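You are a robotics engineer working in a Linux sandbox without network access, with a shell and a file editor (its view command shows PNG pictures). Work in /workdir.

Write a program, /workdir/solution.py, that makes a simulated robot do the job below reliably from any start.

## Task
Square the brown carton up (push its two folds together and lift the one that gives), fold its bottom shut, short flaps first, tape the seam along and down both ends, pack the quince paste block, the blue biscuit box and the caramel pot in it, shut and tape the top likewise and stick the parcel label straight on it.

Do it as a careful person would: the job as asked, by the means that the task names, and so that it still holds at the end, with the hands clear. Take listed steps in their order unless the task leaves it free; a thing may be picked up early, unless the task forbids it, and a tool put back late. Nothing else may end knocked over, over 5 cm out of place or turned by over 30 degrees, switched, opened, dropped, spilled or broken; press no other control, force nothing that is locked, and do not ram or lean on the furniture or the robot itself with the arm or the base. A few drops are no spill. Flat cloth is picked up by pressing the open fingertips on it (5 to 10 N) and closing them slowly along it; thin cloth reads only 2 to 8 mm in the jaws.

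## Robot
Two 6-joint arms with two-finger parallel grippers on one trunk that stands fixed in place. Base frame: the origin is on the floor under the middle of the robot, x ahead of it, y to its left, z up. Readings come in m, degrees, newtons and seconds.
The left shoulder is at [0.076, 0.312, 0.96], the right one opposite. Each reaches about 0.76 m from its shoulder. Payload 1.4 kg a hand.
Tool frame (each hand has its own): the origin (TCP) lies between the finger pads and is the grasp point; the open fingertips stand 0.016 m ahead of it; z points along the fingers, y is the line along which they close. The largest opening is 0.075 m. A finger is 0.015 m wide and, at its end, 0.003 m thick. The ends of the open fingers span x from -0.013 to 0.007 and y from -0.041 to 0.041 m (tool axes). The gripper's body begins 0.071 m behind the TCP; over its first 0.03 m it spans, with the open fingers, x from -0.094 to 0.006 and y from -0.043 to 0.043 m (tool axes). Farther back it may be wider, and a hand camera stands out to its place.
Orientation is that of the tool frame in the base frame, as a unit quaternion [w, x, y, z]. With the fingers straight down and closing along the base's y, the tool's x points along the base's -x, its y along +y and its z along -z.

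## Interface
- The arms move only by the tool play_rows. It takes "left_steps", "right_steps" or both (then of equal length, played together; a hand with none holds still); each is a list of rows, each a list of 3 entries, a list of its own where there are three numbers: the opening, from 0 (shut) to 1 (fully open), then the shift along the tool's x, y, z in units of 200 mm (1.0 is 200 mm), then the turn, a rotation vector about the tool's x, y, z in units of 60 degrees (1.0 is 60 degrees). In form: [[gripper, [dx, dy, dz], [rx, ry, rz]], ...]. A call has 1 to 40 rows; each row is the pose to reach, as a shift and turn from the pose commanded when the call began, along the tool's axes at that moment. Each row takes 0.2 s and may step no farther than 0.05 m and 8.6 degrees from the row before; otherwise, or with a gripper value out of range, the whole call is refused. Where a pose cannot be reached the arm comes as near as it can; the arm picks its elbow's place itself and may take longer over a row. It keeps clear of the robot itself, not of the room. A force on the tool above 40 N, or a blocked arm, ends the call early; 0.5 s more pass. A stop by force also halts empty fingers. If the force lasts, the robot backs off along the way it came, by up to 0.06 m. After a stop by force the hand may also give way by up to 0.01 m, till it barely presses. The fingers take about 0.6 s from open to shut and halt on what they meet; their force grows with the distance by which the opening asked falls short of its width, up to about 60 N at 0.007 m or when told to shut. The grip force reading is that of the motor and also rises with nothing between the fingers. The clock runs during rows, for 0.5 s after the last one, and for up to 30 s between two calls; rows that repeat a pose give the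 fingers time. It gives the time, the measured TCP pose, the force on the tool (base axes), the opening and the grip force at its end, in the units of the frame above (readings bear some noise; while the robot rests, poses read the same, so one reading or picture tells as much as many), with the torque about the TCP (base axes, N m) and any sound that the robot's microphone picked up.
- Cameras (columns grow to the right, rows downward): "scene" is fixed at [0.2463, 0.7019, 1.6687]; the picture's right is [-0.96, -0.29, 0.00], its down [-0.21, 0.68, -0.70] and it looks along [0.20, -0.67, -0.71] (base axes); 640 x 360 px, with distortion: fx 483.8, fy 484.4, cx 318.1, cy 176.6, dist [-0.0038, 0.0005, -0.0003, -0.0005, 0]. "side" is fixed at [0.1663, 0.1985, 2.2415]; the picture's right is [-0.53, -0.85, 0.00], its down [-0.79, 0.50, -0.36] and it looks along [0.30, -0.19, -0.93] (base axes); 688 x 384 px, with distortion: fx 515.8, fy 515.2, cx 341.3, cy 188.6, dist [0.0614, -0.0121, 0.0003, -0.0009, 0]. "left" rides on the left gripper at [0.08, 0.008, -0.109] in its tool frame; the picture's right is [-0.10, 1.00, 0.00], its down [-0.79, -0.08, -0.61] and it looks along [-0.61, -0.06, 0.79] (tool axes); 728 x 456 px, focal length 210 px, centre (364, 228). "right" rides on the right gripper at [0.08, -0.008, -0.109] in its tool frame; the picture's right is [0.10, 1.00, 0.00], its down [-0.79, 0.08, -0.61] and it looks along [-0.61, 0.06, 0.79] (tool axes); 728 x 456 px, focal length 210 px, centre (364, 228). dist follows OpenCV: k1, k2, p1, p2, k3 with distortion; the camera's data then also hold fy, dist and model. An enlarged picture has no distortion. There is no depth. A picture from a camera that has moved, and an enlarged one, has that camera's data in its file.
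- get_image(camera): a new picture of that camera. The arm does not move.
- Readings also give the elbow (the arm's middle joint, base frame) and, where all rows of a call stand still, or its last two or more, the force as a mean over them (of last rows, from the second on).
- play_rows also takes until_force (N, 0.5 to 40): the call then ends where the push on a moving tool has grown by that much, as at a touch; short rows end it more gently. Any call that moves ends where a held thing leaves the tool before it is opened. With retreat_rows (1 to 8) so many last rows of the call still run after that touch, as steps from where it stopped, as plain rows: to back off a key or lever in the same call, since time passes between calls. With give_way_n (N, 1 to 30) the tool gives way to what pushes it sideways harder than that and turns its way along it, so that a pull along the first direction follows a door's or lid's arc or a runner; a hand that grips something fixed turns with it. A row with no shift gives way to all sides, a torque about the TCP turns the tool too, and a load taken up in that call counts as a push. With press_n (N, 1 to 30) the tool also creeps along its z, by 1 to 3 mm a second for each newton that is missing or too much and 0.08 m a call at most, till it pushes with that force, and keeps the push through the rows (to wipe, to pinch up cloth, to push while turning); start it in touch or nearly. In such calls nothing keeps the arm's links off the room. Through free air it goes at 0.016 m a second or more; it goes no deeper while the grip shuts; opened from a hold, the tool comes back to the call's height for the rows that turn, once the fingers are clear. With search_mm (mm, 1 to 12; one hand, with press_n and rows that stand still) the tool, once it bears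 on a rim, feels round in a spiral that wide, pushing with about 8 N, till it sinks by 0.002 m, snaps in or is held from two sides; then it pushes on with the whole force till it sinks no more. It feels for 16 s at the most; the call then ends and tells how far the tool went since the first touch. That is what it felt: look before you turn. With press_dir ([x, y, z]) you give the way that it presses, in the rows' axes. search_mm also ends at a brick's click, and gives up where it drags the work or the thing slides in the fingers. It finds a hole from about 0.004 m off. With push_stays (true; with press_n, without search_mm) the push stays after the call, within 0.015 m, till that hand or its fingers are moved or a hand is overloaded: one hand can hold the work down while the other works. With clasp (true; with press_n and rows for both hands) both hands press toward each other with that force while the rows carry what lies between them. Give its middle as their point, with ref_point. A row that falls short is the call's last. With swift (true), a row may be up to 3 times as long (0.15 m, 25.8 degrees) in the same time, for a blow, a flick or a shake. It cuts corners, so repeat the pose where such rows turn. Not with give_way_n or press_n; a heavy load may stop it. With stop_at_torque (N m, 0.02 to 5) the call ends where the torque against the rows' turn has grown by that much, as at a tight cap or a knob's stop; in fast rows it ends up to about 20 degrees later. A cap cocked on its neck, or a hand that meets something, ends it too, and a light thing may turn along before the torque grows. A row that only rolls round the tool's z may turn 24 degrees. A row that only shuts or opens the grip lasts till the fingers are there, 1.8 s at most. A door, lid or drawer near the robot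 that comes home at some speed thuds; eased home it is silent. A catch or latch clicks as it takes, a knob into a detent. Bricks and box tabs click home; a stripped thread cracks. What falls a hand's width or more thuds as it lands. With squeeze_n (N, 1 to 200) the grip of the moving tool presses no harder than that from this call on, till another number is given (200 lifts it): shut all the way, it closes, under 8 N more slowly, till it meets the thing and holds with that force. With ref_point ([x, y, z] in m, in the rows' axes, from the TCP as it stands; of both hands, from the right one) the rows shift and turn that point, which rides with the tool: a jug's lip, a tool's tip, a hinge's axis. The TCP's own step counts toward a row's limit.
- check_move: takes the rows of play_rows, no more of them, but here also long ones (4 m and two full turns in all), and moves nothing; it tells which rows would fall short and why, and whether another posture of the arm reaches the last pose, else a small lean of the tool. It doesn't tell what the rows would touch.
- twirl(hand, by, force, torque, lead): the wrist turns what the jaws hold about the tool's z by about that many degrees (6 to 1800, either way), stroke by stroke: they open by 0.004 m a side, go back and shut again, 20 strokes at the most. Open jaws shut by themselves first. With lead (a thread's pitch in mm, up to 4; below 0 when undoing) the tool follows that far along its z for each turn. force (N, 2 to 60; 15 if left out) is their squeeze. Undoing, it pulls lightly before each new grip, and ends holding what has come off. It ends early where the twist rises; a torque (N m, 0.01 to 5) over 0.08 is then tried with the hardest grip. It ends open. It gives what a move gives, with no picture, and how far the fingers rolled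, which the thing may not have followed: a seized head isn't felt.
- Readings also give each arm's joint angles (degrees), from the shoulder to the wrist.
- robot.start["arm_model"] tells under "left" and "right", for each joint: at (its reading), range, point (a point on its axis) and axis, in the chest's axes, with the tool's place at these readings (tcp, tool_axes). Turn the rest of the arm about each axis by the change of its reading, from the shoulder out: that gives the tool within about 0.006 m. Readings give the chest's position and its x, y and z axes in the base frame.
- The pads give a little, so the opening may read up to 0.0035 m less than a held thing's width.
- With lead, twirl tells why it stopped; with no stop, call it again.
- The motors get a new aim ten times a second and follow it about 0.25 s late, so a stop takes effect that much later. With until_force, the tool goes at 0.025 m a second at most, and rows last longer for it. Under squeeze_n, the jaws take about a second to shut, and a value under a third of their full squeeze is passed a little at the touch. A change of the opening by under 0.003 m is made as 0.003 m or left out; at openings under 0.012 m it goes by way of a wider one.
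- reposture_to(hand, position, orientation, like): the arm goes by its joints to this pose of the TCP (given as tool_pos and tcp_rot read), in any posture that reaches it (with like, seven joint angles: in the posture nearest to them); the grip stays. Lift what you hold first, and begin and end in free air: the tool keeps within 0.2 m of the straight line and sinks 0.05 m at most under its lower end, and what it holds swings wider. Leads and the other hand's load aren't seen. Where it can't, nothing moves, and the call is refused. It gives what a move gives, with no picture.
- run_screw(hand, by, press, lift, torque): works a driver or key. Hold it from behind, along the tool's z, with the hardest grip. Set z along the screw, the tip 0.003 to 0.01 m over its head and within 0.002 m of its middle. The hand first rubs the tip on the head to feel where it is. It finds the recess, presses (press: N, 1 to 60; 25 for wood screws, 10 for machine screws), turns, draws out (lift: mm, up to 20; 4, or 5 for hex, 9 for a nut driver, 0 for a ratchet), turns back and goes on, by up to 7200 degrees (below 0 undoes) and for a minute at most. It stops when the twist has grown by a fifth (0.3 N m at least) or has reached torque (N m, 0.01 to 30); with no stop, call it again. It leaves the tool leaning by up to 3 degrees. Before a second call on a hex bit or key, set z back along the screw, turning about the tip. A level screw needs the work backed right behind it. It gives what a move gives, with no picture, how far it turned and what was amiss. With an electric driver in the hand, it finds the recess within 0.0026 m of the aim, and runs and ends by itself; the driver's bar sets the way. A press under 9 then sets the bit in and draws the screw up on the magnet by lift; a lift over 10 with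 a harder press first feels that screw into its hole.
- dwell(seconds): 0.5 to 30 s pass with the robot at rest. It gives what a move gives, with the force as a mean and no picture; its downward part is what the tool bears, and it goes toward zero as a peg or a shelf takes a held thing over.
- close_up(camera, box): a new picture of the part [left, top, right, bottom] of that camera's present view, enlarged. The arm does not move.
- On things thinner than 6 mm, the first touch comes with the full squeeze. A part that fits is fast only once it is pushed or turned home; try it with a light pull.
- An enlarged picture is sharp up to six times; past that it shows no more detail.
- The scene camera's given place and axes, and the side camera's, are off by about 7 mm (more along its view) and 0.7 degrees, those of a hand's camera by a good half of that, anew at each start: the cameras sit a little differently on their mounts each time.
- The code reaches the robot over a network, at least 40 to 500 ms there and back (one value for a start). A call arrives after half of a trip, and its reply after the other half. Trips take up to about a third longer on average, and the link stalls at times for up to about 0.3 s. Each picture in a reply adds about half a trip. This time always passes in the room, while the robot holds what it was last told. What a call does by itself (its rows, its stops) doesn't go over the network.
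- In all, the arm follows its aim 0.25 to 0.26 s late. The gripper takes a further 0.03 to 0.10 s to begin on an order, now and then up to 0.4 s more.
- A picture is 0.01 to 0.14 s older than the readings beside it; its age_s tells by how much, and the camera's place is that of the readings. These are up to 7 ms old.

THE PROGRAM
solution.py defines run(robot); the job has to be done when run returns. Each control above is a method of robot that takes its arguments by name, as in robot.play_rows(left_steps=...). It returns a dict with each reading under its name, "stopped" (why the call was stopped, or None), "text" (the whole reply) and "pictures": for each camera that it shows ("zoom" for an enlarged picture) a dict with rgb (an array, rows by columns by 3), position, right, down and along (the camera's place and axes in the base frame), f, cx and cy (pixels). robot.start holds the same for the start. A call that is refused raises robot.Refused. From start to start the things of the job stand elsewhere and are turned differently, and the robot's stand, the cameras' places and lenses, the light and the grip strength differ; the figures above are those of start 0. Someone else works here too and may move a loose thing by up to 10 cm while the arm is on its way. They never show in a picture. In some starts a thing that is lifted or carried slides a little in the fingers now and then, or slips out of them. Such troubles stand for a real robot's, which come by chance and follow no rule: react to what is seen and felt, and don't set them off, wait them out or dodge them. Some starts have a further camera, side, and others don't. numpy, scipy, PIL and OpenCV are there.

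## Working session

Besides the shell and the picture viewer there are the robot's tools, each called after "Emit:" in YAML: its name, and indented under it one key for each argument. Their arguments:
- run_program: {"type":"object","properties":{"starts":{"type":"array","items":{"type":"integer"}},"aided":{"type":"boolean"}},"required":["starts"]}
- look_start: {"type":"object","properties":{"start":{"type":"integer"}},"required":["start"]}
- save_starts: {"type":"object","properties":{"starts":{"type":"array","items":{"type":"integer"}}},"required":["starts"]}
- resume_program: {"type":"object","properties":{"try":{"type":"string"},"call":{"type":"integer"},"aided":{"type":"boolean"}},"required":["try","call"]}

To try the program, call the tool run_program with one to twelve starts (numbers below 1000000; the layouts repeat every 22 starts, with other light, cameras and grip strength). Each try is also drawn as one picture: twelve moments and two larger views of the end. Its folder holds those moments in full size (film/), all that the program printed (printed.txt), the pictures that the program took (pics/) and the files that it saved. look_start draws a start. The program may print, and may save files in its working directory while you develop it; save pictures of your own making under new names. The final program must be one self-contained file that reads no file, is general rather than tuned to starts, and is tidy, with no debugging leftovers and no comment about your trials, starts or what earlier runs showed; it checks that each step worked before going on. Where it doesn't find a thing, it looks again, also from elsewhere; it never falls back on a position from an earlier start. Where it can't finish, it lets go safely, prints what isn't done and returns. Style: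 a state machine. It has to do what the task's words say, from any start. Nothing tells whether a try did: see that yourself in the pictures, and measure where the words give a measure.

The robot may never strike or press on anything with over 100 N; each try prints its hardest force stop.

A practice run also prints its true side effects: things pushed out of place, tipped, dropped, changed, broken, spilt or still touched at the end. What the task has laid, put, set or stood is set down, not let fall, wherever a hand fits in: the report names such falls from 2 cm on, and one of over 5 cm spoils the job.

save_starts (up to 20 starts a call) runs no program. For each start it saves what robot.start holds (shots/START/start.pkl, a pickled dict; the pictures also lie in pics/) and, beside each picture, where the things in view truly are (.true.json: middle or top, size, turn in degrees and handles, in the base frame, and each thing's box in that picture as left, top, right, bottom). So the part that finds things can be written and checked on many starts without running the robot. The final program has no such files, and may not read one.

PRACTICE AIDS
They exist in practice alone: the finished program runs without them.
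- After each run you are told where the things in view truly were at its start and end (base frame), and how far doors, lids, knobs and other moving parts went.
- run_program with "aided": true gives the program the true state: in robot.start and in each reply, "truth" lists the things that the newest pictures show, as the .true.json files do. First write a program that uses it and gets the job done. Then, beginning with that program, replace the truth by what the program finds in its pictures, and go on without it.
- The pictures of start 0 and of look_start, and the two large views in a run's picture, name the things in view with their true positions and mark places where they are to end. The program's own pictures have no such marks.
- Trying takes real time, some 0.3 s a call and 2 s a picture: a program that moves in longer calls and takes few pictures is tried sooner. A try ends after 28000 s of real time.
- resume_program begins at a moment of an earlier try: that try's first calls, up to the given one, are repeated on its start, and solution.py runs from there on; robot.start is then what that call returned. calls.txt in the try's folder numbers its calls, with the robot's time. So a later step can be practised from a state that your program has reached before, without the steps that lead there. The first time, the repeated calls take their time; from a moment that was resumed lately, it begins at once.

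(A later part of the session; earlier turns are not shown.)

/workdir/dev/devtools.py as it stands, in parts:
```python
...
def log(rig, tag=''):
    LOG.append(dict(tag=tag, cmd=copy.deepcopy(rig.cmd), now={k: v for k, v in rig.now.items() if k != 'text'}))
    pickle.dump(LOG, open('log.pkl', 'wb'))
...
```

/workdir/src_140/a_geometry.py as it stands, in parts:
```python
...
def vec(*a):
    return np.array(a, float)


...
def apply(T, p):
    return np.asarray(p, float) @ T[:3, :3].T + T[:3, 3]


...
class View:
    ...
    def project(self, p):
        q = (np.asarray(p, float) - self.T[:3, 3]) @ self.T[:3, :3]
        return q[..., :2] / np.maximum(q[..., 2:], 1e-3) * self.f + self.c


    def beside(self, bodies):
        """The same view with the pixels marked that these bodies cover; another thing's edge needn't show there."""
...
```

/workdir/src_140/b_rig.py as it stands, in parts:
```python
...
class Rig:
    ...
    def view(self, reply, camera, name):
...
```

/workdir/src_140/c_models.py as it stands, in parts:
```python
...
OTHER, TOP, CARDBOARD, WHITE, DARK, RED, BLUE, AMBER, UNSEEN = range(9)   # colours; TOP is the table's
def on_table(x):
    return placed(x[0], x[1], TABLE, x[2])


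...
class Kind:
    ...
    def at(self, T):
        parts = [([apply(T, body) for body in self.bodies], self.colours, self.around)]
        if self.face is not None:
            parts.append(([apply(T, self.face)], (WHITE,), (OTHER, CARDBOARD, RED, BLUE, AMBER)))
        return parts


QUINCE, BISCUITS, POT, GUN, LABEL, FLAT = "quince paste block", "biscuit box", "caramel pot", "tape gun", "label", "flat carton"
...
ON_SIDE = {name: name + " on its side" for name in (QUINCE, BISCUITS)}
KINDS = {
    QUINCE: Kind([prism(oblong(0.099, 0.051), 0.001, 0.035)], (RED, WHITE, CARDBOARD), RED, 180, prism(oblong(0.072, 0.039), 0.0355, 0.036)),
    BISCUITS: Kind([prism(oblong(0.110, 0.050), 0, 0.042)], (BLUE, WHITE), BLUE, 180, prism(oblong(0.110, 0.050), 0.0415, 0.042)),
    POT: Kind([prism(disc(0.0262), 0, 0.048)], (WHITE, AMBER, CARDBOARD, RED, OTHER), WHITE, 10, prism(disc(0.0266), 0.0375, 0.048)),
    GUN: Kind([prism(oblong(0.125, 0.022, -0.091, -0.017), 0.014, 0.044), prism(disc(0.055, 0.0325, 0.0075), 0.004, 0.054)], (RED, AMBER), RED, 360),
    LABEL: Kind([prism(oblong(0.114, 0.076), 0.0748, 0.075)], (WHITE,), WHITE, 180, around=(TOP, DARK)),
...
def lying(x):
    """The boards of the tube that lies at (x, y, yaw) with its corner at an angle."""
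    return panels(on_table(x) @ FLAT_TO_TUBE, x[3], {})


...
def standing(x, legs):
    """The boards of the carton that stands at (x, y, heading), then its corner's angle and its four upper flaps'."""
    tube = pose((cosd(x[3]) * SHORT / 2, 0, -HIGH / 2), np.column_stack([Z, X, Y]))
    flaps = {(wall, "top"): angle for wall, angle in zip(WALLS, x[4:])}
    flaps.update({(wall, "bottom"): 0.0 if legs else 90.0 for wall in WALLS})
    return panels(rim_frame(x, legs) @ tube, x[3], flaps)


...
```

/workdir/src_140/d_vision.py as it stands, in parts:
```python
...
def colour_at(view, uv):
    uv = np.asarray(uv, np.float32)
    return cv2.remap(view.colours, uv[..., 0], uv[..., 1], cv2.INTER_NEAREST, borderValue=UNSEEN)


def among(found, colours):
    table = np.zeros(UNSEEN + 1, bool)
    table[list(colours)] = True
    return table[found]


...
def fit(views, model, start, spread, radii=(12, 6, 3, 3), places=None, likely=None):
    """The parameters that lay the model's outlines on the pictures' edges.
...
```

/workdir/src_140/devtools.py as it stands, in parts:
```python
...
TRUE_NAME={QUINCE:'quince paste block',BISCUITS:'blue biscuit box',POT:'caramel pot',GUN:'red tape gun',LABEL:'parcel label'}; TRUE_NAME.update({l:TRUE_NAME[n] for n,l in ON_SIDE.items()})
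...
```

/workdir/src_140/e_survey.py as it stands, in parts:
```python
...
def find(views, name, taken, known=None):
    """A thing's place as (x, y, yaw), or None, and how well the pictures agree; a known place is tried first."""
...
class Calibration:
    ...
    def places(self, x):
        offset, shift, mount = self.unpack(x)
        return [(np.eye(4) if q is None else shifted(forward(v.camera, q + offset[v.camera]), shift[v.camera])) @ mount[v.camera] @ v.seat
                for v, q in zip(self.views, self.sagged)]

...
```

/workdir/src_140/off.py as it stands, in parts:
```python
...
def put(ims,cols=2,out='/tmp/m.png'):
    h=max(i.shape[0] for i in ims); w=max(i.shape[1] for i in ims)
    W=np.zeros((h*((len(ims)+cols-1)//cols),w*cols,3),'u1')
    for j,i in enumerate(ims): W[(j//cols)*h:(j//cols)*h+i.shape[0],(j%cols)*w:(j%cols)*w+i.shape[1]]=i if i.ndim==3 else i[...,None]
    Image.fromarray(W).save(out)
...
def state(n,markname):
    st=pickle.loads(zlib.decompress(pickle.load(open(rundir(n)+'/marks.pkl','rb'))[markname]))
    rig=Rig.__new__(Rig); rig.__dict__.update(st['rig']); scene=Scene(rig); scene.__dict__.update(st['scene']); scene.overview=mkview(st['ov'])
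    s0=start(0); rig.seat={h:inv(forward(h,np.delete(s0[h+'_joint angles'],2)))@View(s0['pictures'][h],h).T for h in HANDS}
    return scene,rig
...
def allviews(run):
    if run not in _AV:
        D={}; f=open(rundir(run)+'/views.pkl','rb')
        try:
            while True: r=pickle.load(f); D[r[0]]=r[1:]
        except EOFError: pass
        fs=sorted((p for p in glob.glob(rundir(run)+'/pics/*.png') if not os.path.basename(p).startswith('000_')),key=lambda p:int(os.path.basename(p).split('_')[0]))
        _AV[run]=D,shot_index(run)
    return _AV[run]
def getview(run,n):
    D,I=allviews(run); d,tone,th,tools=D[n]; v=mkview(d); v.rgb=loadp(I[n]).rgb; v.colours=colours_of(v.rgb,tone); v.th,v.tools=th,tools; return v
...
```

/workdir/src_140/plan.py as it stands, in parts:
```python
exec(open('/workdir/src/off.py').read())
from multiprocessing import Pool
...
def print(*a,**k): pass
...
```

```bash
cd /workdir/src; sed -n 14,28p /workdir/runs/140_start176/log.txt | cut -c1-400; grep -n "ON_SIDE\|KINDS *=\|BISCUITS:\|QUINCE:" *.py | grep -v "^x\|^g_" ; sed -n '/^KINDS/,/^$/p' c_models.py; sed -n '/^def find(/,/^def [a-z_]*(.*$/p' d_vision.py; cat h_square.py
```

```text
   [98 play_rows] stopped in row 8 (left hand): the force on the tool passed its limit at 40 N (the readings are from after the stop)

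   at trouble L p(470,78,756) e(-0,-0,-0) 0.0d F(0,0,-0) o0.3 | R p(490,-303,764) e(0,0,-0) 0.0d F(-2,1,0) o9.9
 T: sq2.0  p(471,-42,814) x(1.00,0.05,0.00) y(-0.05,1.00,0.00)
square: stopped in row 8 (left hand): the force on the tool passed its limit at 40 N (the readings are from after the stop); the commanded pose is now the measured one
   tube (478,-118,2,2) e (4,-1,-0,-0) tilt0 a0.97
MARK square112 t147
   confirm (-1,1,0) 0.82 (-1,1,0) 0.82
   flat 354.7
   gave 3.7
   lifted 44
   85: 85
   101: 103
   tube (469,-86,2,93) e (3,-0,-0,1) tilt0 a0.95
MARK stand132 t205
c_models.py:40:ON_SIDE = {name: name + " on its side" for name in (QUINCE, BISCUITS)}
c_models.py:41:KINDS = {
c_models.py:42:    QUINCE: Kind([prism(oblong(0.099, 0.051), 0.001, 0.035)], (RED, WHITE, CARDBOARD), RED, 180, prism(oblong(0.072, 0.039), 0.0355, 0.036)),
c_models.py:43:    BISCUITS: Kind([prism(oblong(0.110, 0.050), 0, 0.042)], (BLUE, WHITE), BLUE, 180, prism(oblong(0.110, 0.050), 0.0415, 0.042)),
c_models.py:47:    ON_SIDE[QUINCE]: Kind([prism(oblong(0.099, 0.035), 0.001, 0.051)], (RED, WHITE, CARDBOARD), RED, 180),
c_models.py:48:    ON_SIDE[BISCUITS]: Kind([prism(oblong(0.110, 0.042), 0, 0.050)], (BLUE, WHITE), BLUE, 180),
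devtools.py:105:TRUE_NAME={QUINCE:'quince paste block',BISCUITS:'blue biscuit box',POT:'caramel pot',GUN:'red tape gun',LABEL:'parcel label'}; TRUE_NAME.update({l:TRUE_NAME[n] for n,l in ON_SIDE.items()})
k_pack.py:5:PACKING = {POT: (-0.066, 0.0), BISCUITS: (0.032, 0.0), QUINCE: (0.032, 0.042)}   # in this order: place along the seam, height above the floor
z_job.py:127:                scene.seek(name, ON_SIDE.get(name, name))
z_job.py:132:        for name, look in ON_SIDE.items():
KINDS = {
    QUINCE: Kind([prism(oblong(0.099, 0.051), 0.001, 0.035)], (RED, WHITE, CARDBOARD), RED, 180, prism(oblong(0.072, 0.039), 0.0355, 0.036)),
    BISCUITS: Kind([prism(oblong(0.110, 0.050), 0, 0.042)], (BLUE, WHITE), BLUE, 180, prism(oblong(0.110, 0.050), 0.0415, 0.042)),
    POT: Kind([prism(disc(0.0262), 0, 0.048)], (WHITE, AMBER, CARDBOARD, RED, OTHER), WHITE, 10, prism(disc(0.0266), 0.0375, 0.048)),
    GUN: Kind([prism(oblong(0.125, 0.022, -0.091, -0.017), 0.014, 0.044), prism(disc(0.055, 0.0325, 0.0075), 0.004, 0.054)], (RED, AMBER), RED, 360),
    LABEL: Kind([prism(oblong(0.114, 0.076), 0.0748, 0.075)], (WHITE,), WHITE, 180, around=(TOP, DARK)),
    ON_SIDE[QUINCE]: Kind([prism(oblong(0.099, 0.035), 0.001, 0.051)], (RED, WHITE, CARDBOARD), RED, 180),
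    ON_SIDE[BISCUITS]: Kind([prism(oblong(0.110, 0.042), 0, 0.050)], (BLUE, WHITE), BLUE, 180),
}

KINDS[FLAT] = Kind(panels(FLAT_TO_TUBE, 2.0, {}), (CARDBOARD,), CARDBOARD, 180)



# ================================================================ squaring the carton up


def drag_flat(scene):
    """Slides the flat carton to the opening spot under the fingertips of both hands."""
    rig, start, goal = scene.rig, scene.tube, opening_spot(scene)
    corner = vec(goal[0], min(start[1] + 0.02, goal[1]), *goal[2:])

    def hands(x, up=0.0, force=None):
        tips = {h: apply(on_table(x), (0, y, 0.01 + up)) for h, y in (("left", 0.135), ("right", -0.1))}
        return {h: rig.order(h, at_point(p, aim(toward(heading(p - arm_base(h)), 62), -Z)), force) for h, p in tips.items()}
    rig.travel({h: 0 for h in HANDS}, **hands(start, 0.08))
    scene.confirm_carton(HANDS)
    way = [hands(a + s * (b - a), 0, min(4, 100 * s * norm((b - a)[:2])) * toward(heading(b - a)) - 7 * Z)
           for a, b in ((start, corner), (corner, goal)) for s in np.linspace(0, 1, 4)]
    rig.go(*[hands(start, up) for up in np.linspace(0.016, 0, 5)], *way, hands(goal), hands(goal, 0.08), step=0.015)
    scene.tube = goal


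class Folds:
    """The lying carton between the hands: the left one stems its left fold, the right one works the right fold."""

    def __init__(self, scene):
        F = on_table(scene.tube)
        self.scene, self.rig, self.ex, self.ey = scene, scene.rig, F[:3, 0], F[:3, 1]
        self.rest = 2 if scene.tube[3] < 2.8 else scene.tube[3] + 0.5
        self.hinge = apply(F, (0, -0.035, CARD))
        self.left = at_point(apply(F, (0, 0.178, 0)), self.leaning(-36), vec(0, 0.003, 0.016))

    def leaning(self, degrees):
        return aim(sind(degrees) * self.ey - cosd(degrees) * Z, -self.ex)

    def corner(self, a):
        return self.hinge + SHORT * (sind(a) * Z - cosd(a) * self.ey)

    def on_top(self, width):
        """From the corner to the upper fingertip, which lies on the top wall while the lower one is behind the corner."""
        return min(0.037, 1.24 * width) * self.ey + CARD * Z

    def notch(self, a, width):
        return at_point(self.corner(a) + self.on_top(width), self.leaning(np.interp(a, (95, 135), (36, 8))), vec(0, width / 2, 0.016))

    def between(self, right, ahead, down):
        return {"left": self.rig.order("left", self.left, -ahead * self.ey - 4 * Z), "right": self.rig.order("right", right, ahead * self.ey - down * Z)}

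    def pushing(self, a, width, ahead, down):
        return {**self.between(self.notch(a, width), ahead, down), "width": {"right": width}}

    def held_fold(self):
        return apply(self.rig.tool("left"), (0, 0.003, 0.016)) - 0.003 * self.ey

    def follow(self):
        self.hinge = self.hinge + self.ey * ((self.held_fold() - self.hinge) @ self.ey - LONG)

    def reached(self, width):
        """The corner's angle, from the length of the diagonal between the hands."""
        span = apply(self.rig.tool("right"), (0, width / 2, 0.016)) - self.on_top(width) - self.held_fold()
        return math.degrees(math.acos(np.clip(((span @ self.ey) ** 2 + span[2] ** 2 - LONG ** 2 - SHORT ** 2) / (2 * LONG * SHORT), -1, 1)))

    def touch_down(self, right, width):
        """Sets the hands down beside the folds; returns the right one's pose at the height that it has felt."""
        rig = self.rig

        def beside(up):
            return {"left": shifted(self.left, 0.02 * self.ey + up * Z), "right": shifted(right, -0.02 * self.ey + up * Z)}
        rig.travel({"left": 0, "right": width}, **{h: [rig.eased(h, beside(up)[h]) for up in (0.05 + 0.1 * sind(self.rest), 0.05)] for h in HANDS})
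        self.scene.confirm_carton(HANDS)
        rig.go(*map(beside, np.linspace(0.01, -0.008, 7)), step=0.012)
        self.left, right = (shifted(T, (rig.tool(h) - T)[2, 3] * Z) for h, T in zip(HANDS, (self.left, right)))
        return right

    def lift(self):
        """Pushes the folds of the flat carton together and lifts the right one, which gives."""
        rig, fold = self.rig, self.corner(self.rest)
        narrow = (fold[2] + 0.001 - TABLE) / sind(36) - 0.006   # one finger slides on the table, the other meets the fold
        right = self.touch_down(at_point(fold + 0.002 * self.ey, self.leaning(36), vec(0, narrow / 2 + 0.003, 0.016)), narrow)

        def lifting(push, up, down=-0.5):
            return self.between(shifted(right, up * Z + (SHORT - math.sqrt(SHORT ** 2 - up ** 2)) * self.ey), push, down)

        def apart():
            return norm(apply(rig.tool("right"), TIP) - self.held_fold())
        rig.go(lifting(2, 0, 3), lifting(7, 0, 3), step=0.006)
        self.left, right = (shifted(T, apply(rig.tool(h), TIP) - apply(T, TIP)) for h, T in zip(HANDS, (self.left, right)))
        flat = apart()
        print('   flat %.1f' % (1000 * flat))
        for push in (15, 20, 25):
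            rig.go(lifting(9, 0.001), lifting(push, 0.006), lifting(push, 0.014), step=0.005)
            rig.go(lifting(push, 0.026), lifting(push - 3, 0.04), step=0.004)
            print('   gave %.1f' % (1000 * (flat - apart())))
            if flat - apart() > 0.0025:
                break
        if not 0.0025 < flat - apart() < 0.035:
            rig.go(lifting(4, 0), lifting(0, 0), step=0.008)
            raise Trouble("the folds don't give")
        rig.go(lifting(9, 0.06), lifting(7, 0.08), self.pushing(48, narrow, 6, 1.5), step=0.006)
        print('   lifted %.0f' % self.reached(narrow))
        if not 25 < self.reached(narrow) < 56:
            raise Trouble("the tube doesn't open between the hands")

    def take_up(self):
        """Takes a tube that is partly open between the hands and slides it back to the opening spot."""
        width, back = np.interp(self.rest, (54, 82), (0.028, 0.041)), (opening_spot(self.scene) - self.scene.tube)[1] * self.ey
        push = np.interp(self.rest, (10, 48, 82), (10, 6, 3))
        self.touch_down(shifted(self.notch(self.rest, width), 0.008 * Z), width)
        self.rig.go(self.pushing(self.rest, width, push, 0), step=0.006)
        self.left, self.hinge = shifted(self.left, back), self.hinge + back
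        self.scene.tube[:2] += back[:2]
        self.rig.go(self.pushing(max(self.rest, 48), width, min(push, 6), 1.5), step=0.006)

    def pass_square(self):
        self.follow()
        stages = ((54, 0.028, 6, 3), (70, 0.035, 5, 3.5), (82, 0.041, 4.5, 5))
        self.rig.go(*[self.pushing(*stage) for stage in stages if stage[0] > self.rest - 6], step=0.008)
        print('   85: %.0f' % self.reached(0.041))
        self.left = turned(self.left, self.ex, -9, apply(self.left, TIP))
        for ahead in (5, 6.5, 8, 10):
            self.rig.go(self.pushing(101, 0.05, ahead, 1.2 * ahead), step=0.008, widths={"right": 0.05})
            print('   101: %.0f' % self.reached(0.05))
            if self.reached(0.05) > 96:
                return self.follow()
        raise Trouble("the tube doesn't go past square")

    def lean_over(self):
        """The left hand makes room and the right one presses the tube over for a while."""
        rig, ey = self.rig, self.ey

        def pressing(a, down, ahead=0.0):
            return rig.order("right", self.notch(a, 0.075), ahead * ey - down * Z)
        rig.go(self.pushing(101, 0.05, 3, 15), step=0.01)
        rig.move("left", *[shifted(rig.tool("left"), aside * ey + up * Z) for aside, up in ((0.02, 0.015), (0.06, 0.06), (0.08, 0.16))])
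        rig.move("right", *[pressing(a, np.interp(a, (95, 110, 140), (15, 11, 6)), np.interp(a, (95, 110), (3, 0))) for a in np.linspace(105, 138, 6)],
                 step=0.01, width=0.075)
        rig.wait(20)
        rig.move("right", *[pressing(a, 3) for a in np.linspace(130, 92, 6)], shifted(pressing(92, 0), 0.06 * Z), step=0.01)


def lies_flat(scene):
    return scene.tube[3] < 8


def square_up(scene):
    """Opens the carton and leans it so far past square that it springs back to square."""
    folds = Folds(scene)
    if lies_flat(scene):
        folds.lift()
    else:
        folds.take_up()
    folds.pass_square()
    folds.lean_over()
    scene.tube = vec(*scene.tube[:3], 90)


def stand_up(scene):
    """Takes the tube by its upper bottom flap and stands it bottom up on the packing spot."""
    rig, square = scene.rig, scene.tube[3]
    C = on_table(scene.tube) @ FLAT_TO_TUBE
    hinge = flap_frame("back", "bottom", 0, square)[0]
    E = pose((*packing_spot(scene)[:2], TABLE + FLAP + HIGH / 2), rot(Y, 90)) @ pose((0, -hinge[1] / 2, 0))
    corners = np.concatenate(panels(np.eye(4), square, {}))

    def hand(s, clear, approach):
        F = pose(blend(C, E, s)[:3, 3], rot(Z, -s * s * scene.tube[2]) @ C[:3, :3] @ rot(Y, 90 * s))
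        F = shifted(F, (TABLE + clear - apply(F, corners)[:, 2].min()) * Z)
        G = pose(hinge - 0.037 * X - 0.015 * Y, aim(toward(approach), cross(toward(approach), Z)))
        return F @ turned(G, Y, max(18 - 90 * s, sind(90 * s) - 8 * cosd(90 * s)), hinge)
    approach = max(range(33, 43, 3), key=lambda a: rig.comfort("right", hand(0, -0.012, a) @ pose(-0.07 * Z), *[hand(s, 0.02, a) for s in (0, 0.3, 0.6, 1)]))
    P = hand(0, 0, approach)
    A = shifted(P, -0.012 * Z)
    before = rig.eased("right", A @ pose(-0.08 * Z))
    rig.travel({"right": 0.045}, right=[shifted(before, 0.12 * Z), before])
    scene.confirm_carton(["right"])
    rig.move("right", A, step=0.015)
    rig.settle(right=A)
    rig.jaws(15, right=0)
    if rig.opening("right") < 0.001:
        raise Trouble("the flap is not in the jaws")
    rig.move("right", P, *[hand(s, 0.025, approach) for s in np.linspace(0.1, 1, 10)], step=0.02, turn=6, carrying=True)
    rig.move("right", hand(1, 0.005, approach), hand(1, -0.003, approach), step=0.008)
    scene.tube, scene.box = None, vec(*packing_spot(scene), square, *UPRIGHT)
    rig.jaws(right=0.03)
    rig.move("right", rig.eased("right", rig.cmd["right"] @ pose(-0.085 * Z)))
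```

```bash
cd /workdir/src; cat > /tmp/a.py <<'E'
exec(open('/workdir/src/off.py').read())
run='140:182'
D,I=allviews(run)
ns=[n for n in D if 315<n<352]
print(ns,[D[n][0]['camera'] for n in ns])
ims=[]
for n in ns:
    v=getview(run,n); 
    t=v.th.get('blue biscuit box') or [x for k,x in v.th.items() if 'bisc' in k]
    print(n,v.camera,t)
    ims.append(cv2.resize(v.rgb,(546,342)))
put(ims[:12],3)
E
python3 /tmp/a.py
```

```text
[320, 321, 322, 323, 326, 327, 328, 329, 331, 332, 334, 337, 338, 339, 340, 343, 346, 350] ['scene', 'right', 'left', 'side', 'scene', 'right', 'left', 'side', 'scene', 'left', 'left', 'scene', 'right', 'left', 'side', 'left', 'left', 'scene']
320 scene {'name': 'blue biscuit box', 'centre': [0.511, 0.253, 0.761], 'size': [0.11, 0.05, 0.042], 'yaw': 111.0, 'tilt': 0, 'foot_top_z': [0.74, 0.782]}
321 right {'name': 'blue biscuit box', 'centre': [0.511, 0.253, 0.761], 'size': [0.11, 0.05, 0.042], 'yaw': 111.0, 'tilt': 0, 'foot_top_z': [0.74, 0.782]}
322 left {'name': 'blue biscuit box', 'centre': [0.511, 0.253, 0.761], 'size': [0.11, 0.05, 0.042], 'yaw': 111.0, 'tilt': 0, 'foot_top_z': [0.74, 0.782]}
323 side {'name': 'blue biscuit box', 'centre': [0.511, 0.253, 0.761], 'size': [0.11, 0.05, 0.042], 'yaw': 111.0, 'tilt': 0, 'foot_top_z': [0.74, 0.782]}
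326 scene {'name': 'blue biscuit box', 'centre': [0.511, 0.253, 0.761], 'size': [0.11, 0.05, 0.042], 'yaw': 111.0, 'tilt': 0, 'foot_top_z': [0.74, 0.782]}
327 right {'name': 'blue biscuit box', 'centre': [0.511, 0.253, 0.761], 'size': [0.11, 0.05, 0.042], 'yaw': 111.0, 'tilt': 0, 'foot_top_z': [0.74, 0.782]}
328 left {'name': 'blue biscuit box', 'centre': [0.511, 0.253, 0.761], 'size': [0.11, 0.05, 0.042], 'yaw': 111.0, 'tilt': 0, 'foot_top_z': [0.74, 0.782]}
329 side {'name': 'blue biscuit box', 'centre': [0.511, 0.253, 0.761], 'size': [0.11, 0.05, 0.042], 'yaw': 111.0, 'tilt': 0, 'foot_top_z': [0.74, 0.782]}
331 scene {'name': 'blue biscuit box', 'centre': [0.511, 0.253, 0.761], 'size': [0.11, 0.05, 0.042], 'yaw': 111.0, 'tilt': 0, 'foot_top_z': [0.74, 0.782]}
332 left {'name': 'blue biscuit box', 'centre': [0.511, 0.253, 0.761], 'size': [0.11, 0.05, 0.042], 'yaw': 111.0, 'tilt': 0, 'foot_top_z': [0.74, 0.782]}
334 left {'name': 'blue biscuit box', 'centre': [0.511, 0.253, 0.761], 'size': [0.11, 0.05, 0.042], 'yaw': 111.0, 'tilt': 0, 'foot_top_z': [0.74, 0.782]}
337 scene {'name': 'blue biscuit box', 'centre': [0.511, 0.253, 0.761], 'size': [0.11, 0.05, 0.042], 'yaw': 111.0, 'tilt': 0, 'foot_top_z': [0.74, 0.782]}
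338 right {'name': 'blue biscuit box', 'centre': [0.511, 0.253, 0.761], 'size': [0.11, 0.05, 0.042], 'yaw': 111.0, 'tilt': 0, 'foot_top_z': [0.74, 0.782]}
339 left {'name': 'blue biscuit box', 'centre': [0.511, 0.253, 0.761], 'size': [0.11, 0.05, 0.042], 'yaw': 111.0, 'tilt': 0, 'foot_top_z': [0.74, 0.782]}
340 side {'name': 'blue biscuit box', 'centre': [0.511, 0.253, 0.761], 'size': [0.11, 0.05, 0.042], 'yaw': 111.0, 'tilt': 0, 'foot_top_z': [0.74, 0.782]}
343 left {'name': 'blue biscuit box', 'centre': [0.511, 0.253, 0.761], 'size': [0.11, 0.05, 0.042], 'yaw': 111.0, 'tilt': 0, 'foot_top_z': [0.74, 0.782]}
346 left {'name': 'blue biscuit box', 'centre': [0.511, 0.253, 0.761], 'size': [0.11, 0.05, 0.042], 'yaw': 111.0, 'tilt': 0, 'foot_top_z': [0.74, 0.782]}
350 scene {'name': 'blue biscuit box', 'centre': [0.51, 0.253, 0.761], 'size': [0.11, 0.05, 0.042], 'yaw': 112.0, 'tilt': 0, 'foot_top_z': [0.74, 0.782]}
```

View /tmp/m.png

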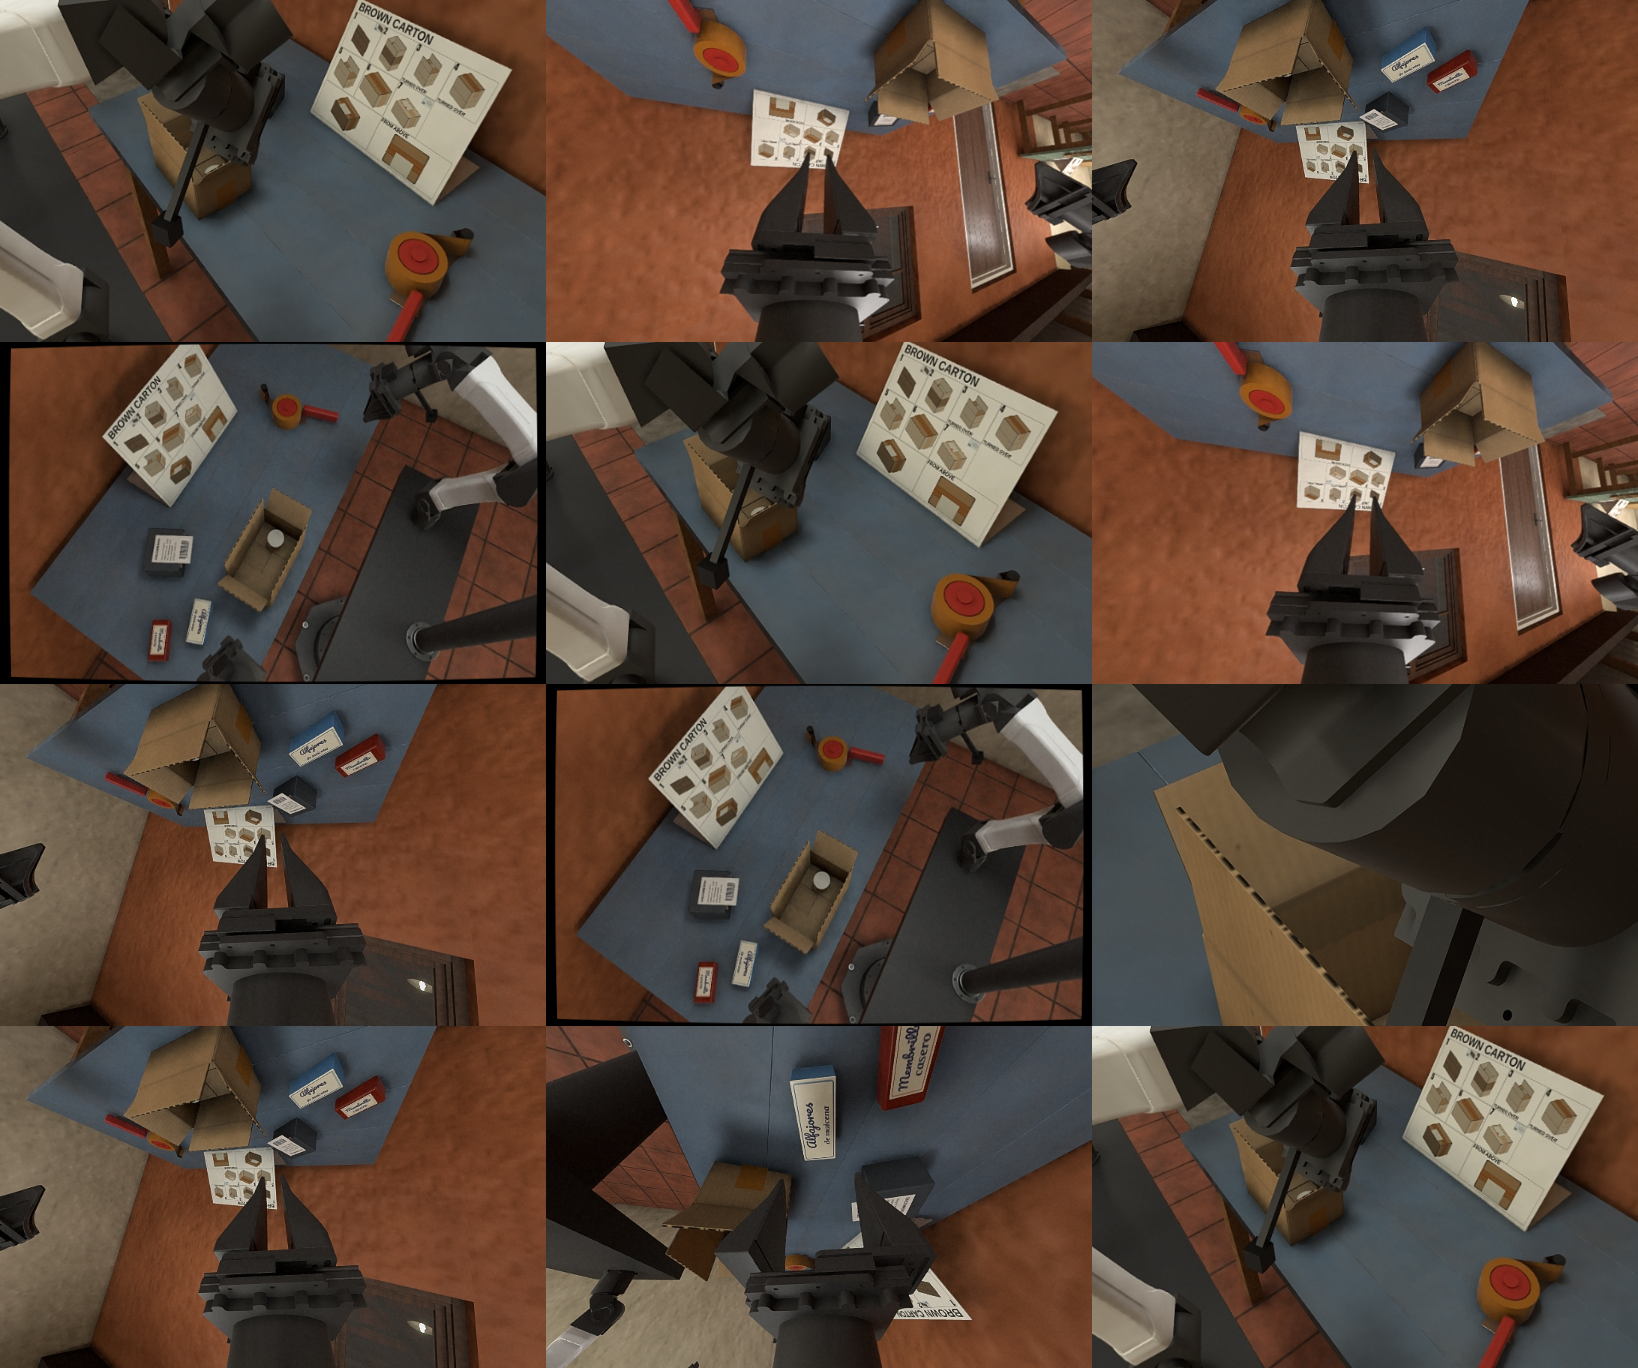

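```bash
cd /workdir/src; cat d_vision.py; sed -n 1,40p c_models.py
```

```text
# ================================================================ seeing


def tones(rgb):
    """How warm, how red and how light each pixel is."""
    log = np.log(cv2.GaussianBlur(rgb.astype(np.float32), (0, 0), 0.7) + 6)
    return np.dstack([log[..., 0] - log[..., 2], log[..., 0] - log[..., 1], log.mean(2)])


def table_tone(rgb):
    """The table is the coldest large thing in most pictures."""
    tone = tones(rgb)[::3, ::3].reshape(-1, 3)
    lit = tone[tone[:, 2] >= min(3.6, np.median(tone[:, 2]))]
    return np.median(lit[lit[:, 0] < np.percentile(lit[:, 0], 4) + 0.12], axis=0)


def colours_of(rgb, table):
    """Names the colour of each pixel, judged against the table's tone."""
    warm, red, light = np.moveaxis(tones(rgb) - table, 2, 0)
    bare = np.float32((np.abs(warm) < 0.1) & (light > -1.1))[::4, ::4]
    shade = cv2.GaussianBlur(bare * np.float32(light[::4, ::4]), (0, 0), 8) / (cv2.GaussianBlur(bare, (0, 0), 8) + 0.02)
    shade = np.minimum(cv2.resize(shade, light.shape[::-1]), 0)
    colours = np.select(
        [red > 0.5 + 0.28 * warm, (warm > 1.12) & (red < 0.5 * warm), (warm > 0.56) & (red < 0.51 * warm), warm > 0.56,
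         warm < -0.2, (warm > 0.12) & (light > 0.08 + 1.2 * shade), warm < 0.12 - 0.17 * np.clip(light, -0.7, 0)],
        [RED, AMBER, CARDBOARD, OTHER, BLUE, WHITE, TOP], DARK).astype(np.uint8)
    colours[light < -1.25] = DARK
    return colours


def colour_at(view, uv):
    uv = np.asarray(uv, np.float32)
    return cv2.remap(view.colours, uv[..., 0], uv[..., 1], cv2.INTER_NEAREST, borderValue=UNSEEN)


def among(found, colours):
    table = np.zeros(UNSEEN + 1, bool)
    table[list(colours)] = True
    return table[found]


def outline(view, T, bodies, spacing=5.0):
    """Points on the bodies' common outline as (corner, corner, share between them), their pixels and outward normals."""
    corners = np.concatenate(bodies)
    local = apply(inv(T), corners)
    if local[:, 2].min() < 0.015:
        return None
    uv = local[:, :2] / local[:, 2:] * view.f + view.c
    height, width = view.colours.shape
    cover, edges, first = np.zeros((height, width), np.uint8), [], 0
    for body in bodies:
        hull = first + cv2.convexHull(uv[first:first + len(body)].astype(np.float32), returnPoints=False).ravel()
        cv2.fillConvexPoly(cover, np.int32(np.clip(uv[hull], -2e4, 2e4) * 8), 1, shift=3)
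        edges.append(np.column_stack([hull, np.roll(hull, -1)]))
        first += len(body)
    edges = np.concatenate(edges)
    run = uv[edges[:, 1]] - uv[edges[:, 0]]
    length = np.linalg.norm(run, axis=1) + 1e-9
    count = np.minimum(np.round(length / spacing), 80).astype(int)
    which = np.repeat(np.arange(len(edges)), count)
    share = (np.arange(len(which)) - np.repeat(np.cumsum(count) - count, count) + 0.5) / count[which]
    a, b = edges[which].T
    points = local[a] + share[:, None] * (local[b] - local[a])
    at, normal = points[:, :2] / points[:, 2:] * view.f + view.c, (run[:, ::-1] * (1, -1) / length[:, None])[which]
    beside = np.int32(np.round(at + 2.5 * normal))
    free = (beside > 3).all(1) & (beside < (width - 4, height - 4)).all(1)
    free[free] = cover[beside[free, 1], beside[free, 0]] == 0
    return (a[free], b[free], share[free], at[free], normal[free]) if free.any() else None


def edge_near(view, at, normal, radius, inner, outer):
    """How far along each normal the colour changes from inner to outer (nan if it doesn't), and where it speaks against an edge."""
    reach = np.arange(-radius - 3, radius + 4)
    line = (at[:, None] + reach[:, None] * normal[:, None]).astype(np.float32)
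    found = colour_at(view, line)
    inside, outside = among(found, inner), among(found, outer)
    tone = cv2.remap(view.rgb, line[..., 0], line[..., 1], cv2.INTER_LINEAR).astype(np.float32)
    change = np.linalg.norm(tone[:, 2:] - tone[:, :-2], axis=2)
    gate = (inside[:, :-6] | inside[:, 1:-5]) & (outside[:, 6:] | outside[:, 5:-1])
    best = np.argmax(gate * change[:, 2:-2] / (1 + np.abs(reach[3:-3]) / radius), axis=1)
    rows = np.arange(len(at))
    before, peak, after = (change[rows, best + k] for k in (1, 2, 3))
    shift = best - radius + np.clip((after - before) / np.maximum(2 * (2 * peak - before - after), 1e-3), -1, 1)
    sides = [radius, radius + 6]
    against = (found[:, sides] == TOP).all(1) | inside[:, sides].all(1)
    return np.where(gate[rows, best], shift, np.nan), against


def fit(views, model, start, spread, radii=(12, 6, 3, 3), places=None, likely=None):
    """The parameters that lay the model's outlines on the pictures' edges.

    model(x) lists things as (bodies, own colours, colours around); places(x), if given, the cameras' poses.
    Also returns, for each thing, how many outline points agree with the pictures and how many speak against them."""
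    x, spread = np.array(start, float), np.asarray(spread, float)
    places = places or (lambda x: [view.T for view in views])
    f, c = np.array([view.f for view in views]), np.array([view.c for view in views])
    for radius in radii:
        marks, first, things, cameras = [], 0, model(x), places(x)
        votes = np.zeros((len(things), 2))
        for k, (bodies, inner, outer) in enumerate(things):
            for i, view in enumerate(views):
                points = outline(view, cameras[i], bodies)
                if points:
                    a, b, share, at, normal = points
                    shift, against = edge_near(view, at, normal, radius, inner, outer)
                    agree, bare = np.abs(shift) < 2, view.covered[tuple(np.int32(at + 2.5 * normal).T[::-1])] == 0
                    votes[k] += agree.sum(), (against & bare & ~agree).sum()
                    marks.append(np.column_stack([a + first, b + first, np.full(len(a), i), share, at + shift[:, None] * normal, normal]))
            first += sum(map(len, bodies))
        marks = np.concatenate(marks or [np.zeros((0, 8))])
        marks = marks[~np.isnan(marks[:, 4])]
        if len(marks) < 8:
            break
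        a, b, i = marks[:, :3].astype(int).T

        def misfit(x):
            corners, T = np.concatenate([body for thing in model(x) for body in thing[0]]), np.array(places(x))[i]
            local = np.einsum("nji,nj->ni", T[:, :3, :3], corners[a] + marks[:, 3:4] * (corners[b] - corners[a]) - T[:, :3, 3])
            return ((local[:, :2] / local[:, 2:] * f[i] + c[i] - marks[:, 4:6]) * marks[:, 6:]).sum(1)

        off = misfit(x)
        slope = np.column_stack([(misfit(x + 0.01 * spread * e) - off) / 0.01 for e in np.eye(len(x))])
        step, hold = np.zeros(len(x)), 2.0 * radius
        for scale in np.geomspace(radius, radius / 5, 8):
            weight = 1 / (1 + ((off + slope @ step) / scale) ** 2)
            step = np.linalg.solve(slope.T * weight @ slope + hold * np.eye(len(x)), -slope.T @ (weight * off) - hold * (x - (start if likely is None else likely)) / spread)
        x = x + step * spread
    return x, votes


def contrast(view, bodies):
    """How plainly the picture shows an edge, whatever its colours, along each body's own outline."""
    steps = [np.zeros(10)]
    for points in filter(None, (outline(view, view.T, [body], 3.0) for body in bodies)):
        sides = np.float32([points[3] + s * points[4] for s in (-1.5, 1.5)])
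        inner, outer = np.log(cv2.remap(view.rgb, sides[..., 0], sides[..., 1], cv2.INTER_LINEAR) + 12.0)
        steps.append(np.minimum(np.linalg.norm(inner - outer, axis=1), 0.6))
    return float(np.concatenate(steps).mean() / 0.6)


def best_shift(view, bodies, T, shifts, doubt=1.0):
    """The shift in the frame T with which the bodies show most plainly, and that contrast, less a doubt that grows with the shift."""
    score, shift = max((contrast(view, [apply(T, body + shift) for body in bodies]) - doubt * norm(shift), shift) for shift in itertools.product(*shifts))
    return vec(*shift), score


# ---- top views

CELL = 0.004
GRID = np.dstack(np.meshgrid(np.arange(0.2, 1.0, CELL), np.arange(-0.9, 0.62, CELL), indexing="ij"))


def top_view(views, z):
    """For each colour, the share of the views that show it at each cell of a level; hands in the way don't count."""
    points = np.dstack([GRID, np.full(GRID.shape[:2], z)])
    counts = np.zeros((UNSEEN + 1,) + GRID.shape[:2], np.float32)
    for view in views:
        found = colour_at(view, view.project(points))
        counts += found == np.arange(UNSEEN + 1)[:, None, None]
    return counts / (counts[:UNSEEN].sum(0) - 0.7 * counts[DARK] + 0.3)


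def stamp(kind, yaw, grown=0):
    half = int(np.abs(np.concatenate(kind.bodies)[:, :2]).max() * 1.3 / CELL) + 8
    mask = np.zeros((2 * half + 1, 2 * half + 1), np.uint8)
    for body in kind.bodies:
        cv2.fillConvexPoly(mask, cv2.convexHull(np.int32(((body @ rot(Z, yaw).T)[:, 1::-1] / CELL + half) * 8)), 1, shift=3)
    return cv2.dilate(mask, np.ones((2 * grown + 1,) * 2, np.uint8)).astype(np.float32)


def candidates(views, kind, count=3, known=None):
    """The likeliest places of a thing on the table, as (x, y, yaw), and as many again near its last known place."""
    high = np.concatenate(kind.bodies)[:, 2].max()
    low, top = top_view(views, TABLE + max(0.008, high - 0.036)), top_view(views, TABLE + high - 0.003)
    own = top[list(kind.colours)].sum(0)
    inside = own + low[kind.telling] + top[WHITE] * (WHITE in kind.colours)
    scores, yaws = [], np.arange(0, kind.period, 10.0) - kind.period // 20 * 10
    for yaw in yaws:
        core = stamp(kind, yaw)
        ring = stamp(kind, yaw, 5) - stamp(kind, yaw, 2)
        scores.append(cv2.filter2D(inside, -1, core / core.sum()) - 1.5 * cv2.filter2D(own, -1, ring / ring.sum()))
    turn, score, found = np.argmax(scores, axis=0), np.max(scores, axis=0), []
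    for far in [0] * count + ([] if known is None else [np.linalg.norm(GRID - known[:2], axis=2) > 0.16] * count):
        cell = np.unravel_index(np.argmax(score - 9 * far), score.shape)
        found.append(vec(*GRID[cell], yaws[turn[cell]]))
        score[np.linalg.norm(GRID - GRID[cell], axis=2) < 0.04] = -9
    return found

# ================================================================ the things

TABLE = 0.74
OTHER, TOP, CARDBOARD, WHITE, DARK, RED, BLUE, AMBER, UNSEEN = range(9)   # colours; TOP is the table's


def on_table(x):
    return placed(x[0], x[1], TABLE, x[2])


def prism(outline, low, high):
    return np.array([(x, y, z) for z in (low, high) for x, y in outline])


def oblong(length, width, x=0.0, y=0.0):
    return [(x + a * length / 2, y + b * width / 2) for a, b in ((1, 1), (-1, 1), (-1, -1), (1, -1))]


def disc(radius, x=0.0, y=0.0):
    return [(x + radius * cosd(a), y + radius * sind(a)) for a in range(0, 360, 18)]


class Kind:
    """What a thing looks like: convex bodies over its place on the table, its colours, the one that tells it, and its white face."""

    def __init__(self, bodies, colours, telling, period, face=None, around=(TOP,)):
        self.bodies, self.colours, self.telling, self.period, self.face, self.around = bodies, colours, telling, period, face, around
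        self.size = np.ptp(np.concatenate(bodies), axis=0)

    def at(self, T):
        parts = [([apply(T, body) for body in self.bodies], self.colours, self.around)]
        if self.face is not None:
            parts.append(([apply(T, self.face)], (WHITE,), (OTHER, CARDBOARD, RED, BLUE, AMBER)))
        return parts


QUINCE, BISCUITS, POT, GUN, LABEL, FLAT = "quince paste block", "biscuit box", "caramel pot", "tape gun", "label", "flat carton"
GOODS = (QUINCE, BISCUITS, POT)
ON_SIDE = {name: name + " on its side" for name in (QUINCE, BISCUITS)}
```

```bash
cd /workdir/src; sed -n 1,40p e_survey.py; cat > /tmp/a.py <<'E'
exec(open('/workdir/src/off.py').read())
run='140:182'
scene,rig=state(run,'recover318')
D,I=allviews(run)
for first in (320,361,403,446,487):
    ns=sorted(n for n in D if n>=first)[:4]
    views=[getview(run,n) for n in ns]
    print(ns,[v.camera for v in views])
    name=BISCUITS
    others={o:p for o,p in scene.places.items() if o!=name}
    bodies=[apply(on_table(p),b) for o,p in others.items() for b in KINDS[o].bodies]
    views=[v.beside(bodies+standing(scene.box,scene.legs)) for v in views]
    for look in (name,ON_SIDE[name]):
        r=find(views,look,others.values(),scene.places.get(look)); print(look,r)
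        k=KINDS[look]
        x,votes=fit(views,lambda x:k.at(on_table(x)),vec(0.511,0.253,111),(0.02,0.02,10)); print('    ',x.round(3),votes.tolist())
E
python3 /tmp/a.py
```

```text
def agreement(votes):
    return votes[0] / (votes[0] + votes[1] + 12.0)


def refine(views, name, guess, radii=(12, 6, 3, 3)):
    """A thing's place near a guess, and how well the pictures agree with it."""
    kind = KINDS[name]
    x, votes = fit(views, lambda x: kind.at(on_table(x)), guess, (0.02, 0.02, 15 if kind.period > 10 else 1e-3), radii)
    return x, agreement(votes.sum(0))


def find(views, name, taken, known=None):
    """A thing's place as (x, y, yaw), or None, and how well the pictures agree; a known place is tried first."""
    if known is not None:
        place, share = refine(views, name, known)
        if share > 0.55:
            return place, share
    tries = [refine(views, name, guess) for guess in candidates(views, KINDS[name], 8 if known is None else 4, known)]
    tries = [(place, share) for place, share in tries if share > 0.6 and all(norm(place[:2] - other[:2]) > 0.035 for other in taken)]
    return max(tries, key=lambda found: found[1], default=(None, 0))


# ================================================================ calibration
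# The joints stand some degrees off their readings. Things of known size, seen from several
# postures, fit all pictures only with the right offsets, which gives these and the cameras' true places.

POSTURES = np.array([(-3, -12, 104, 57, 81, -15), (29, -7, 110, 59, 90, -56), (40, -12, 134, 26, 128, 45), (14, 38, 63, 64, 89, -20),
                     (9, 27, 62, 55, 72, 35), (-13, 40, 48, 70, 55, -35), (-30, -2, 110, 60, 52, 20), (-3, -8, 89, 51, 68, -75),
                     (7, -28, 102, 61, 80, -5), (25, 5, 80, 62, 105, 70)], float)


class Calibration:
    """Fits the joints' offsets, the arms' feet and the cameras' mounts to a set of views."""

    def __init__(self, views):
        self.views = views
        self.cameras = sorted({view.camera for view in views})
        self.sagged = [None if view.joints is None else view.joints + sag(view.camera, view.joints) for view in views]
        self.seat = {view.camera: view.seat for view in views}
[320, 321, 322, 323] ['scene', 'right', 'left', 'side']
biscuit box (array([  0.5076,   0.2545, -68.5023]), np.float64(0.7982456140350878))
     [  0.508   0.254 111.482] [[64.0, 11.0], [27.0, 0.0]]
biscuit box on its side (array([  0.5051,   0.2537, -68.1422]), np.float64(0.8))
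     [  0.505   0.254 111.909] [[54.0, 1.0]]
[361, 362, 363, 364] ['scene', 'right', 'left', 'side']
biscuit box (array([  0.5061,   0.2536, -68.2959]), np.float64(0.8108108108108109))
     [  0.506   0.254 111.672] [[63.0, 9.0], [27.0, 0.0]]
biscuit box on its side (array([  0.504 ,   0.2528, -67.297 ]), np.float64(0.8194444444444444))
     [  0.504   0.253 112.668] [[59.0, 1.0]]
[403, 404, 405, 406] ['scene', 'right', 'left', 'side']
biscuit box (array([  0.5046,   0.2534, -67.6807]), np.float64(0.8125))
     [  0.505   0.253 112.297] [[63.0, 9.0], [28.0, 0.0]]
biscuit box on its side (array([  0.502 ,   0.2527, -67.071 ]), np.float64(0.8055555555555556))
     [  0.502   0.253 112.976] [[57.0, 1.0]]
[446, 447, 448, 449] ['scene', 'right', 'left', 'side']
biscuit box (array([  0.5038,   0.2532, -67.1341]), np.float64(0.8018018018018018))
     [  0.504   0.253 112.844] [[62.0, 10.0], [27.0, 0.0]]
biscuit box on its side (array([  0.5012,   0.2524, -66.8567]), np.float64(0.7857142857142857))
     [  0.501   0.252 113.076] [[58.0, 1.0]]
[487, 488, 489, 490] ['scene', 'right', 'left', 'side']
biscuit box (array([  0.5026,   0.2526, -66.6624]), np.float64(0.8125))
     [  0.503   0.253 113.293] [[64.0, 9.0], [27.0, 0.0]]
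biscuit box on its side (array([  0.5003,   0.2516, -66.0231]), np.float64(0.821917808219178))
     [  0.5     0.252 113.73 ] [[59.0, 1.0]]
```

```bash
cd /workdir/src; grep -l "MARK recover" /workdir/runs/*/log.txt | tr '\n' ' '; cat > /tmp/a.py <<'E'
exec(open('/workdir/src/off.py').read())
import subprocess
def face_up(views,name,place):
    length, width, height = KINDS[name].size
    patch = apply(on_table(place), [[(x*length, y*width, height) for x in np.linspace(-0.3,0.3,9) for y in np.linspace(-0.3,0.3,5)]])
    return [round(among(colour_at(view, view.project(patch)), (WHITE,)).mean(),2) for view in views],[round(among(colour_at(view, view.project(patch)), (KINDS[name].telling,)).mean(),2) for view in views]
for f in sorted(glob.glob('/workdir/runs/*/log.txt')):
    d=os.path.dirname(f)
    if 'MARK recover' not in open(f).read() or not os.path.exists(d+'/views.pkl'): continue
    b=os.path.basename(d); r=b.split('_')[0]; run=r+':'+b.split('start')[1].split('_')[0] if 'start' in b else r
    try:
        marks=[k for k in pickle.load(open(d+'/marks.pkl','rb')) if k.startswith('recover')]
        D,I=allviews(run)
        for m in marks[:3]:
            scene,rig=state(run,m); first=int(m[7:])
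            ns=sorted(n for n in D if n>=first and n in I)[:len(rig.cameras)]
            if not ns: continue
            views0=[getview(run,n) for n in ns]
            for name in (BISCUITS,QUINCE):
                t=views0[0].th.get(TRUE_NAME[name])
                if not t: continue
                others={o:p for o,p in scene.places.items() if o not in (name,ON_SIDE[name])}
                bodies=[apply(on_table(p),b) for o,p in others.items() for b in KINDS[o].bodies]
                views=[v.beside(bodies+(lying(scene.tube) if scene.box is None else standing(scene.box,scene.legs))) for v in views0]
                a=find(views,name,others.values(),scene.places.get(name)); b_=find(views,ON_SIDE[name],others.values(),scene.places.get(ON_SIDE[name]))
                print(run,m,name[0],'tilt',t['tilt'],'flat %.2f side %.2f'%(a[1],b_[1]),face_up(views,name,a[0]) if a[0] is not None else None, face_up(views,ON_SIDE[name],b_[0]) if b_[0] is not None else None)
    except Exception as e: print(run,'ERR',repr(e)[:80])
E
python3 /tmp/a.py 2>&1 | sed 's/np.float64//g'
```

```text
/workdir/runs/093_start10/log.txt /workdir/runs/094_start10/log.txt /workdir/runs/095_start23/log.txt /workdir/runs/095_start36/log.txt /workdir/runs/095_start39/log.txt /workdir/runs/097_start26/log.txt /workdir/runs/097_start42/log.txt /workdir/runs/097_start58/log.txt /workdir/runs/100_start21/log.txt /workdir/runs/100_start48/log.txt /workdir/runs/112_start50/log.txt /workdir/runs/118_start118/log.txt /workdir/runs/118_start119/log.txt /workdir/runs/118_start123/log.txt /workdir/runs/129_start134/log.txt /workdir/runs/132_start149/log.txt /workdir/runs/140_start182/log.txt 093:10 ERR AttributeError("'NoneType' object has no attribute 'copy'")
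094:10 ERR AttributeError("'NoneType' object has no attribute 'copy'")
095:23 ERR AttributeError("'NoneType' object has no attribute 'copy'")
095:36 ERR AttributeError("'NoneType' object has no attribute 'copy'")
095:39 ERR AttributeError("'NoneType' object has no attribute 'copy'")
097:26 ERR AttributeError("'NoneType' object has no attribute 'copy'")
097:42 ERR AttributeError("'NoneType' object has no attribute 'copy'")
097:58 ERR AttributeError("'NoneType' object has no attribute 'copy'")
100:21 ERR AttributeError("'NoneType' object has no attribute 'copy'")
100:48 ERR AttributeError("'NoneType' object has no attribute 'copy'")
112:50 ERR AttributeError("'NoneType' object has no attribute 'copy'")
118:118 ERR AttributeError("'NoneType' object has no attribute 'copy'")
118:119 ERR AttributeError("'NoneType' object has no attribute 'copy'")
118:123 ERR AttributeError("'NoneType' object has no attribute 'copy'")
129:134 ERR AttributeError("'NoneType' object has no attribute 'copy'")
132:149 recover374 b tilt 3 flat 0.76 side 0.00 ([(0.07), (0.71), (0.67), (1.0)], [(0.0), (0.0), (0.0), (0.0)]) None
132:149 recover374 q tilt 0 flat 0.88 side 0.00 ([(0.0), (0.0), (1.0), (1.0)], [(0.0), (0.0), (0.0), (0.0)]) None
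140:182 recover318 b tilt 0 flat 0.80 side 0.80 ([(0.0), (0.0), (1.0), (1.0)], [(0.0), (0.0), (0.0), (0.0)]) ([(0.0), (0.0), (1.0), (1.0)], [(0.0), (0.0), (0.0), (0.0)])
140:182 recover318 q tilt 0 flat 0.89 side 0.68 ([(0.0), (0.18), (0.98), (1.0)], [(0.0), (0.0), (0.0), (0.0)]) ([(0.0), (0.07), (0.84), (1.0)], [(0.0), (0.0), (0.11), (0.0)])
140:182 recover359 b tilt 0 flat 0.81 side 0.82 ([(0.0), (0.0), (1.0), (1.0)], [(0.0), (0.0), (0.0), (0.0)]) ([(0.0), (0.0), (1.0), (1.0)], [(0.0), (0.0), (0.0), (0.0)])
140:182 recover359 q tilt 0 flat 0.89 side 0.68 ([(0.0), (0.22), (1.0), (1.0)], [(0.0), (0.0), (0.0), (0.0)]) ([(0.0), (0.07), (0.87), (1.0)], [(0.0), (0.0), (0.09), (0.0)])
140:182 recover401 b tilt 0 flat 0.81 side 0.82 ([(0.0), (0.0), (1.0), (1.0)], [(0.0), (0.0), (0.0), (0.0)]) ([(0.0), (0.0), (1.0), (1.0)], [(0.0), (0.0), (0.0), (0.0)])
140:182 recover401 q tilt 0 flat 0.89 side 0.67 ([(0.0), (0.18), (1.0), (1.0)], [(0.0), (0.0), (0.0), (0.0)]) ([(0.0), (0.02), (0.89), (1.0)], [(0.0), (0.0), (0.09), (0.0)])
```

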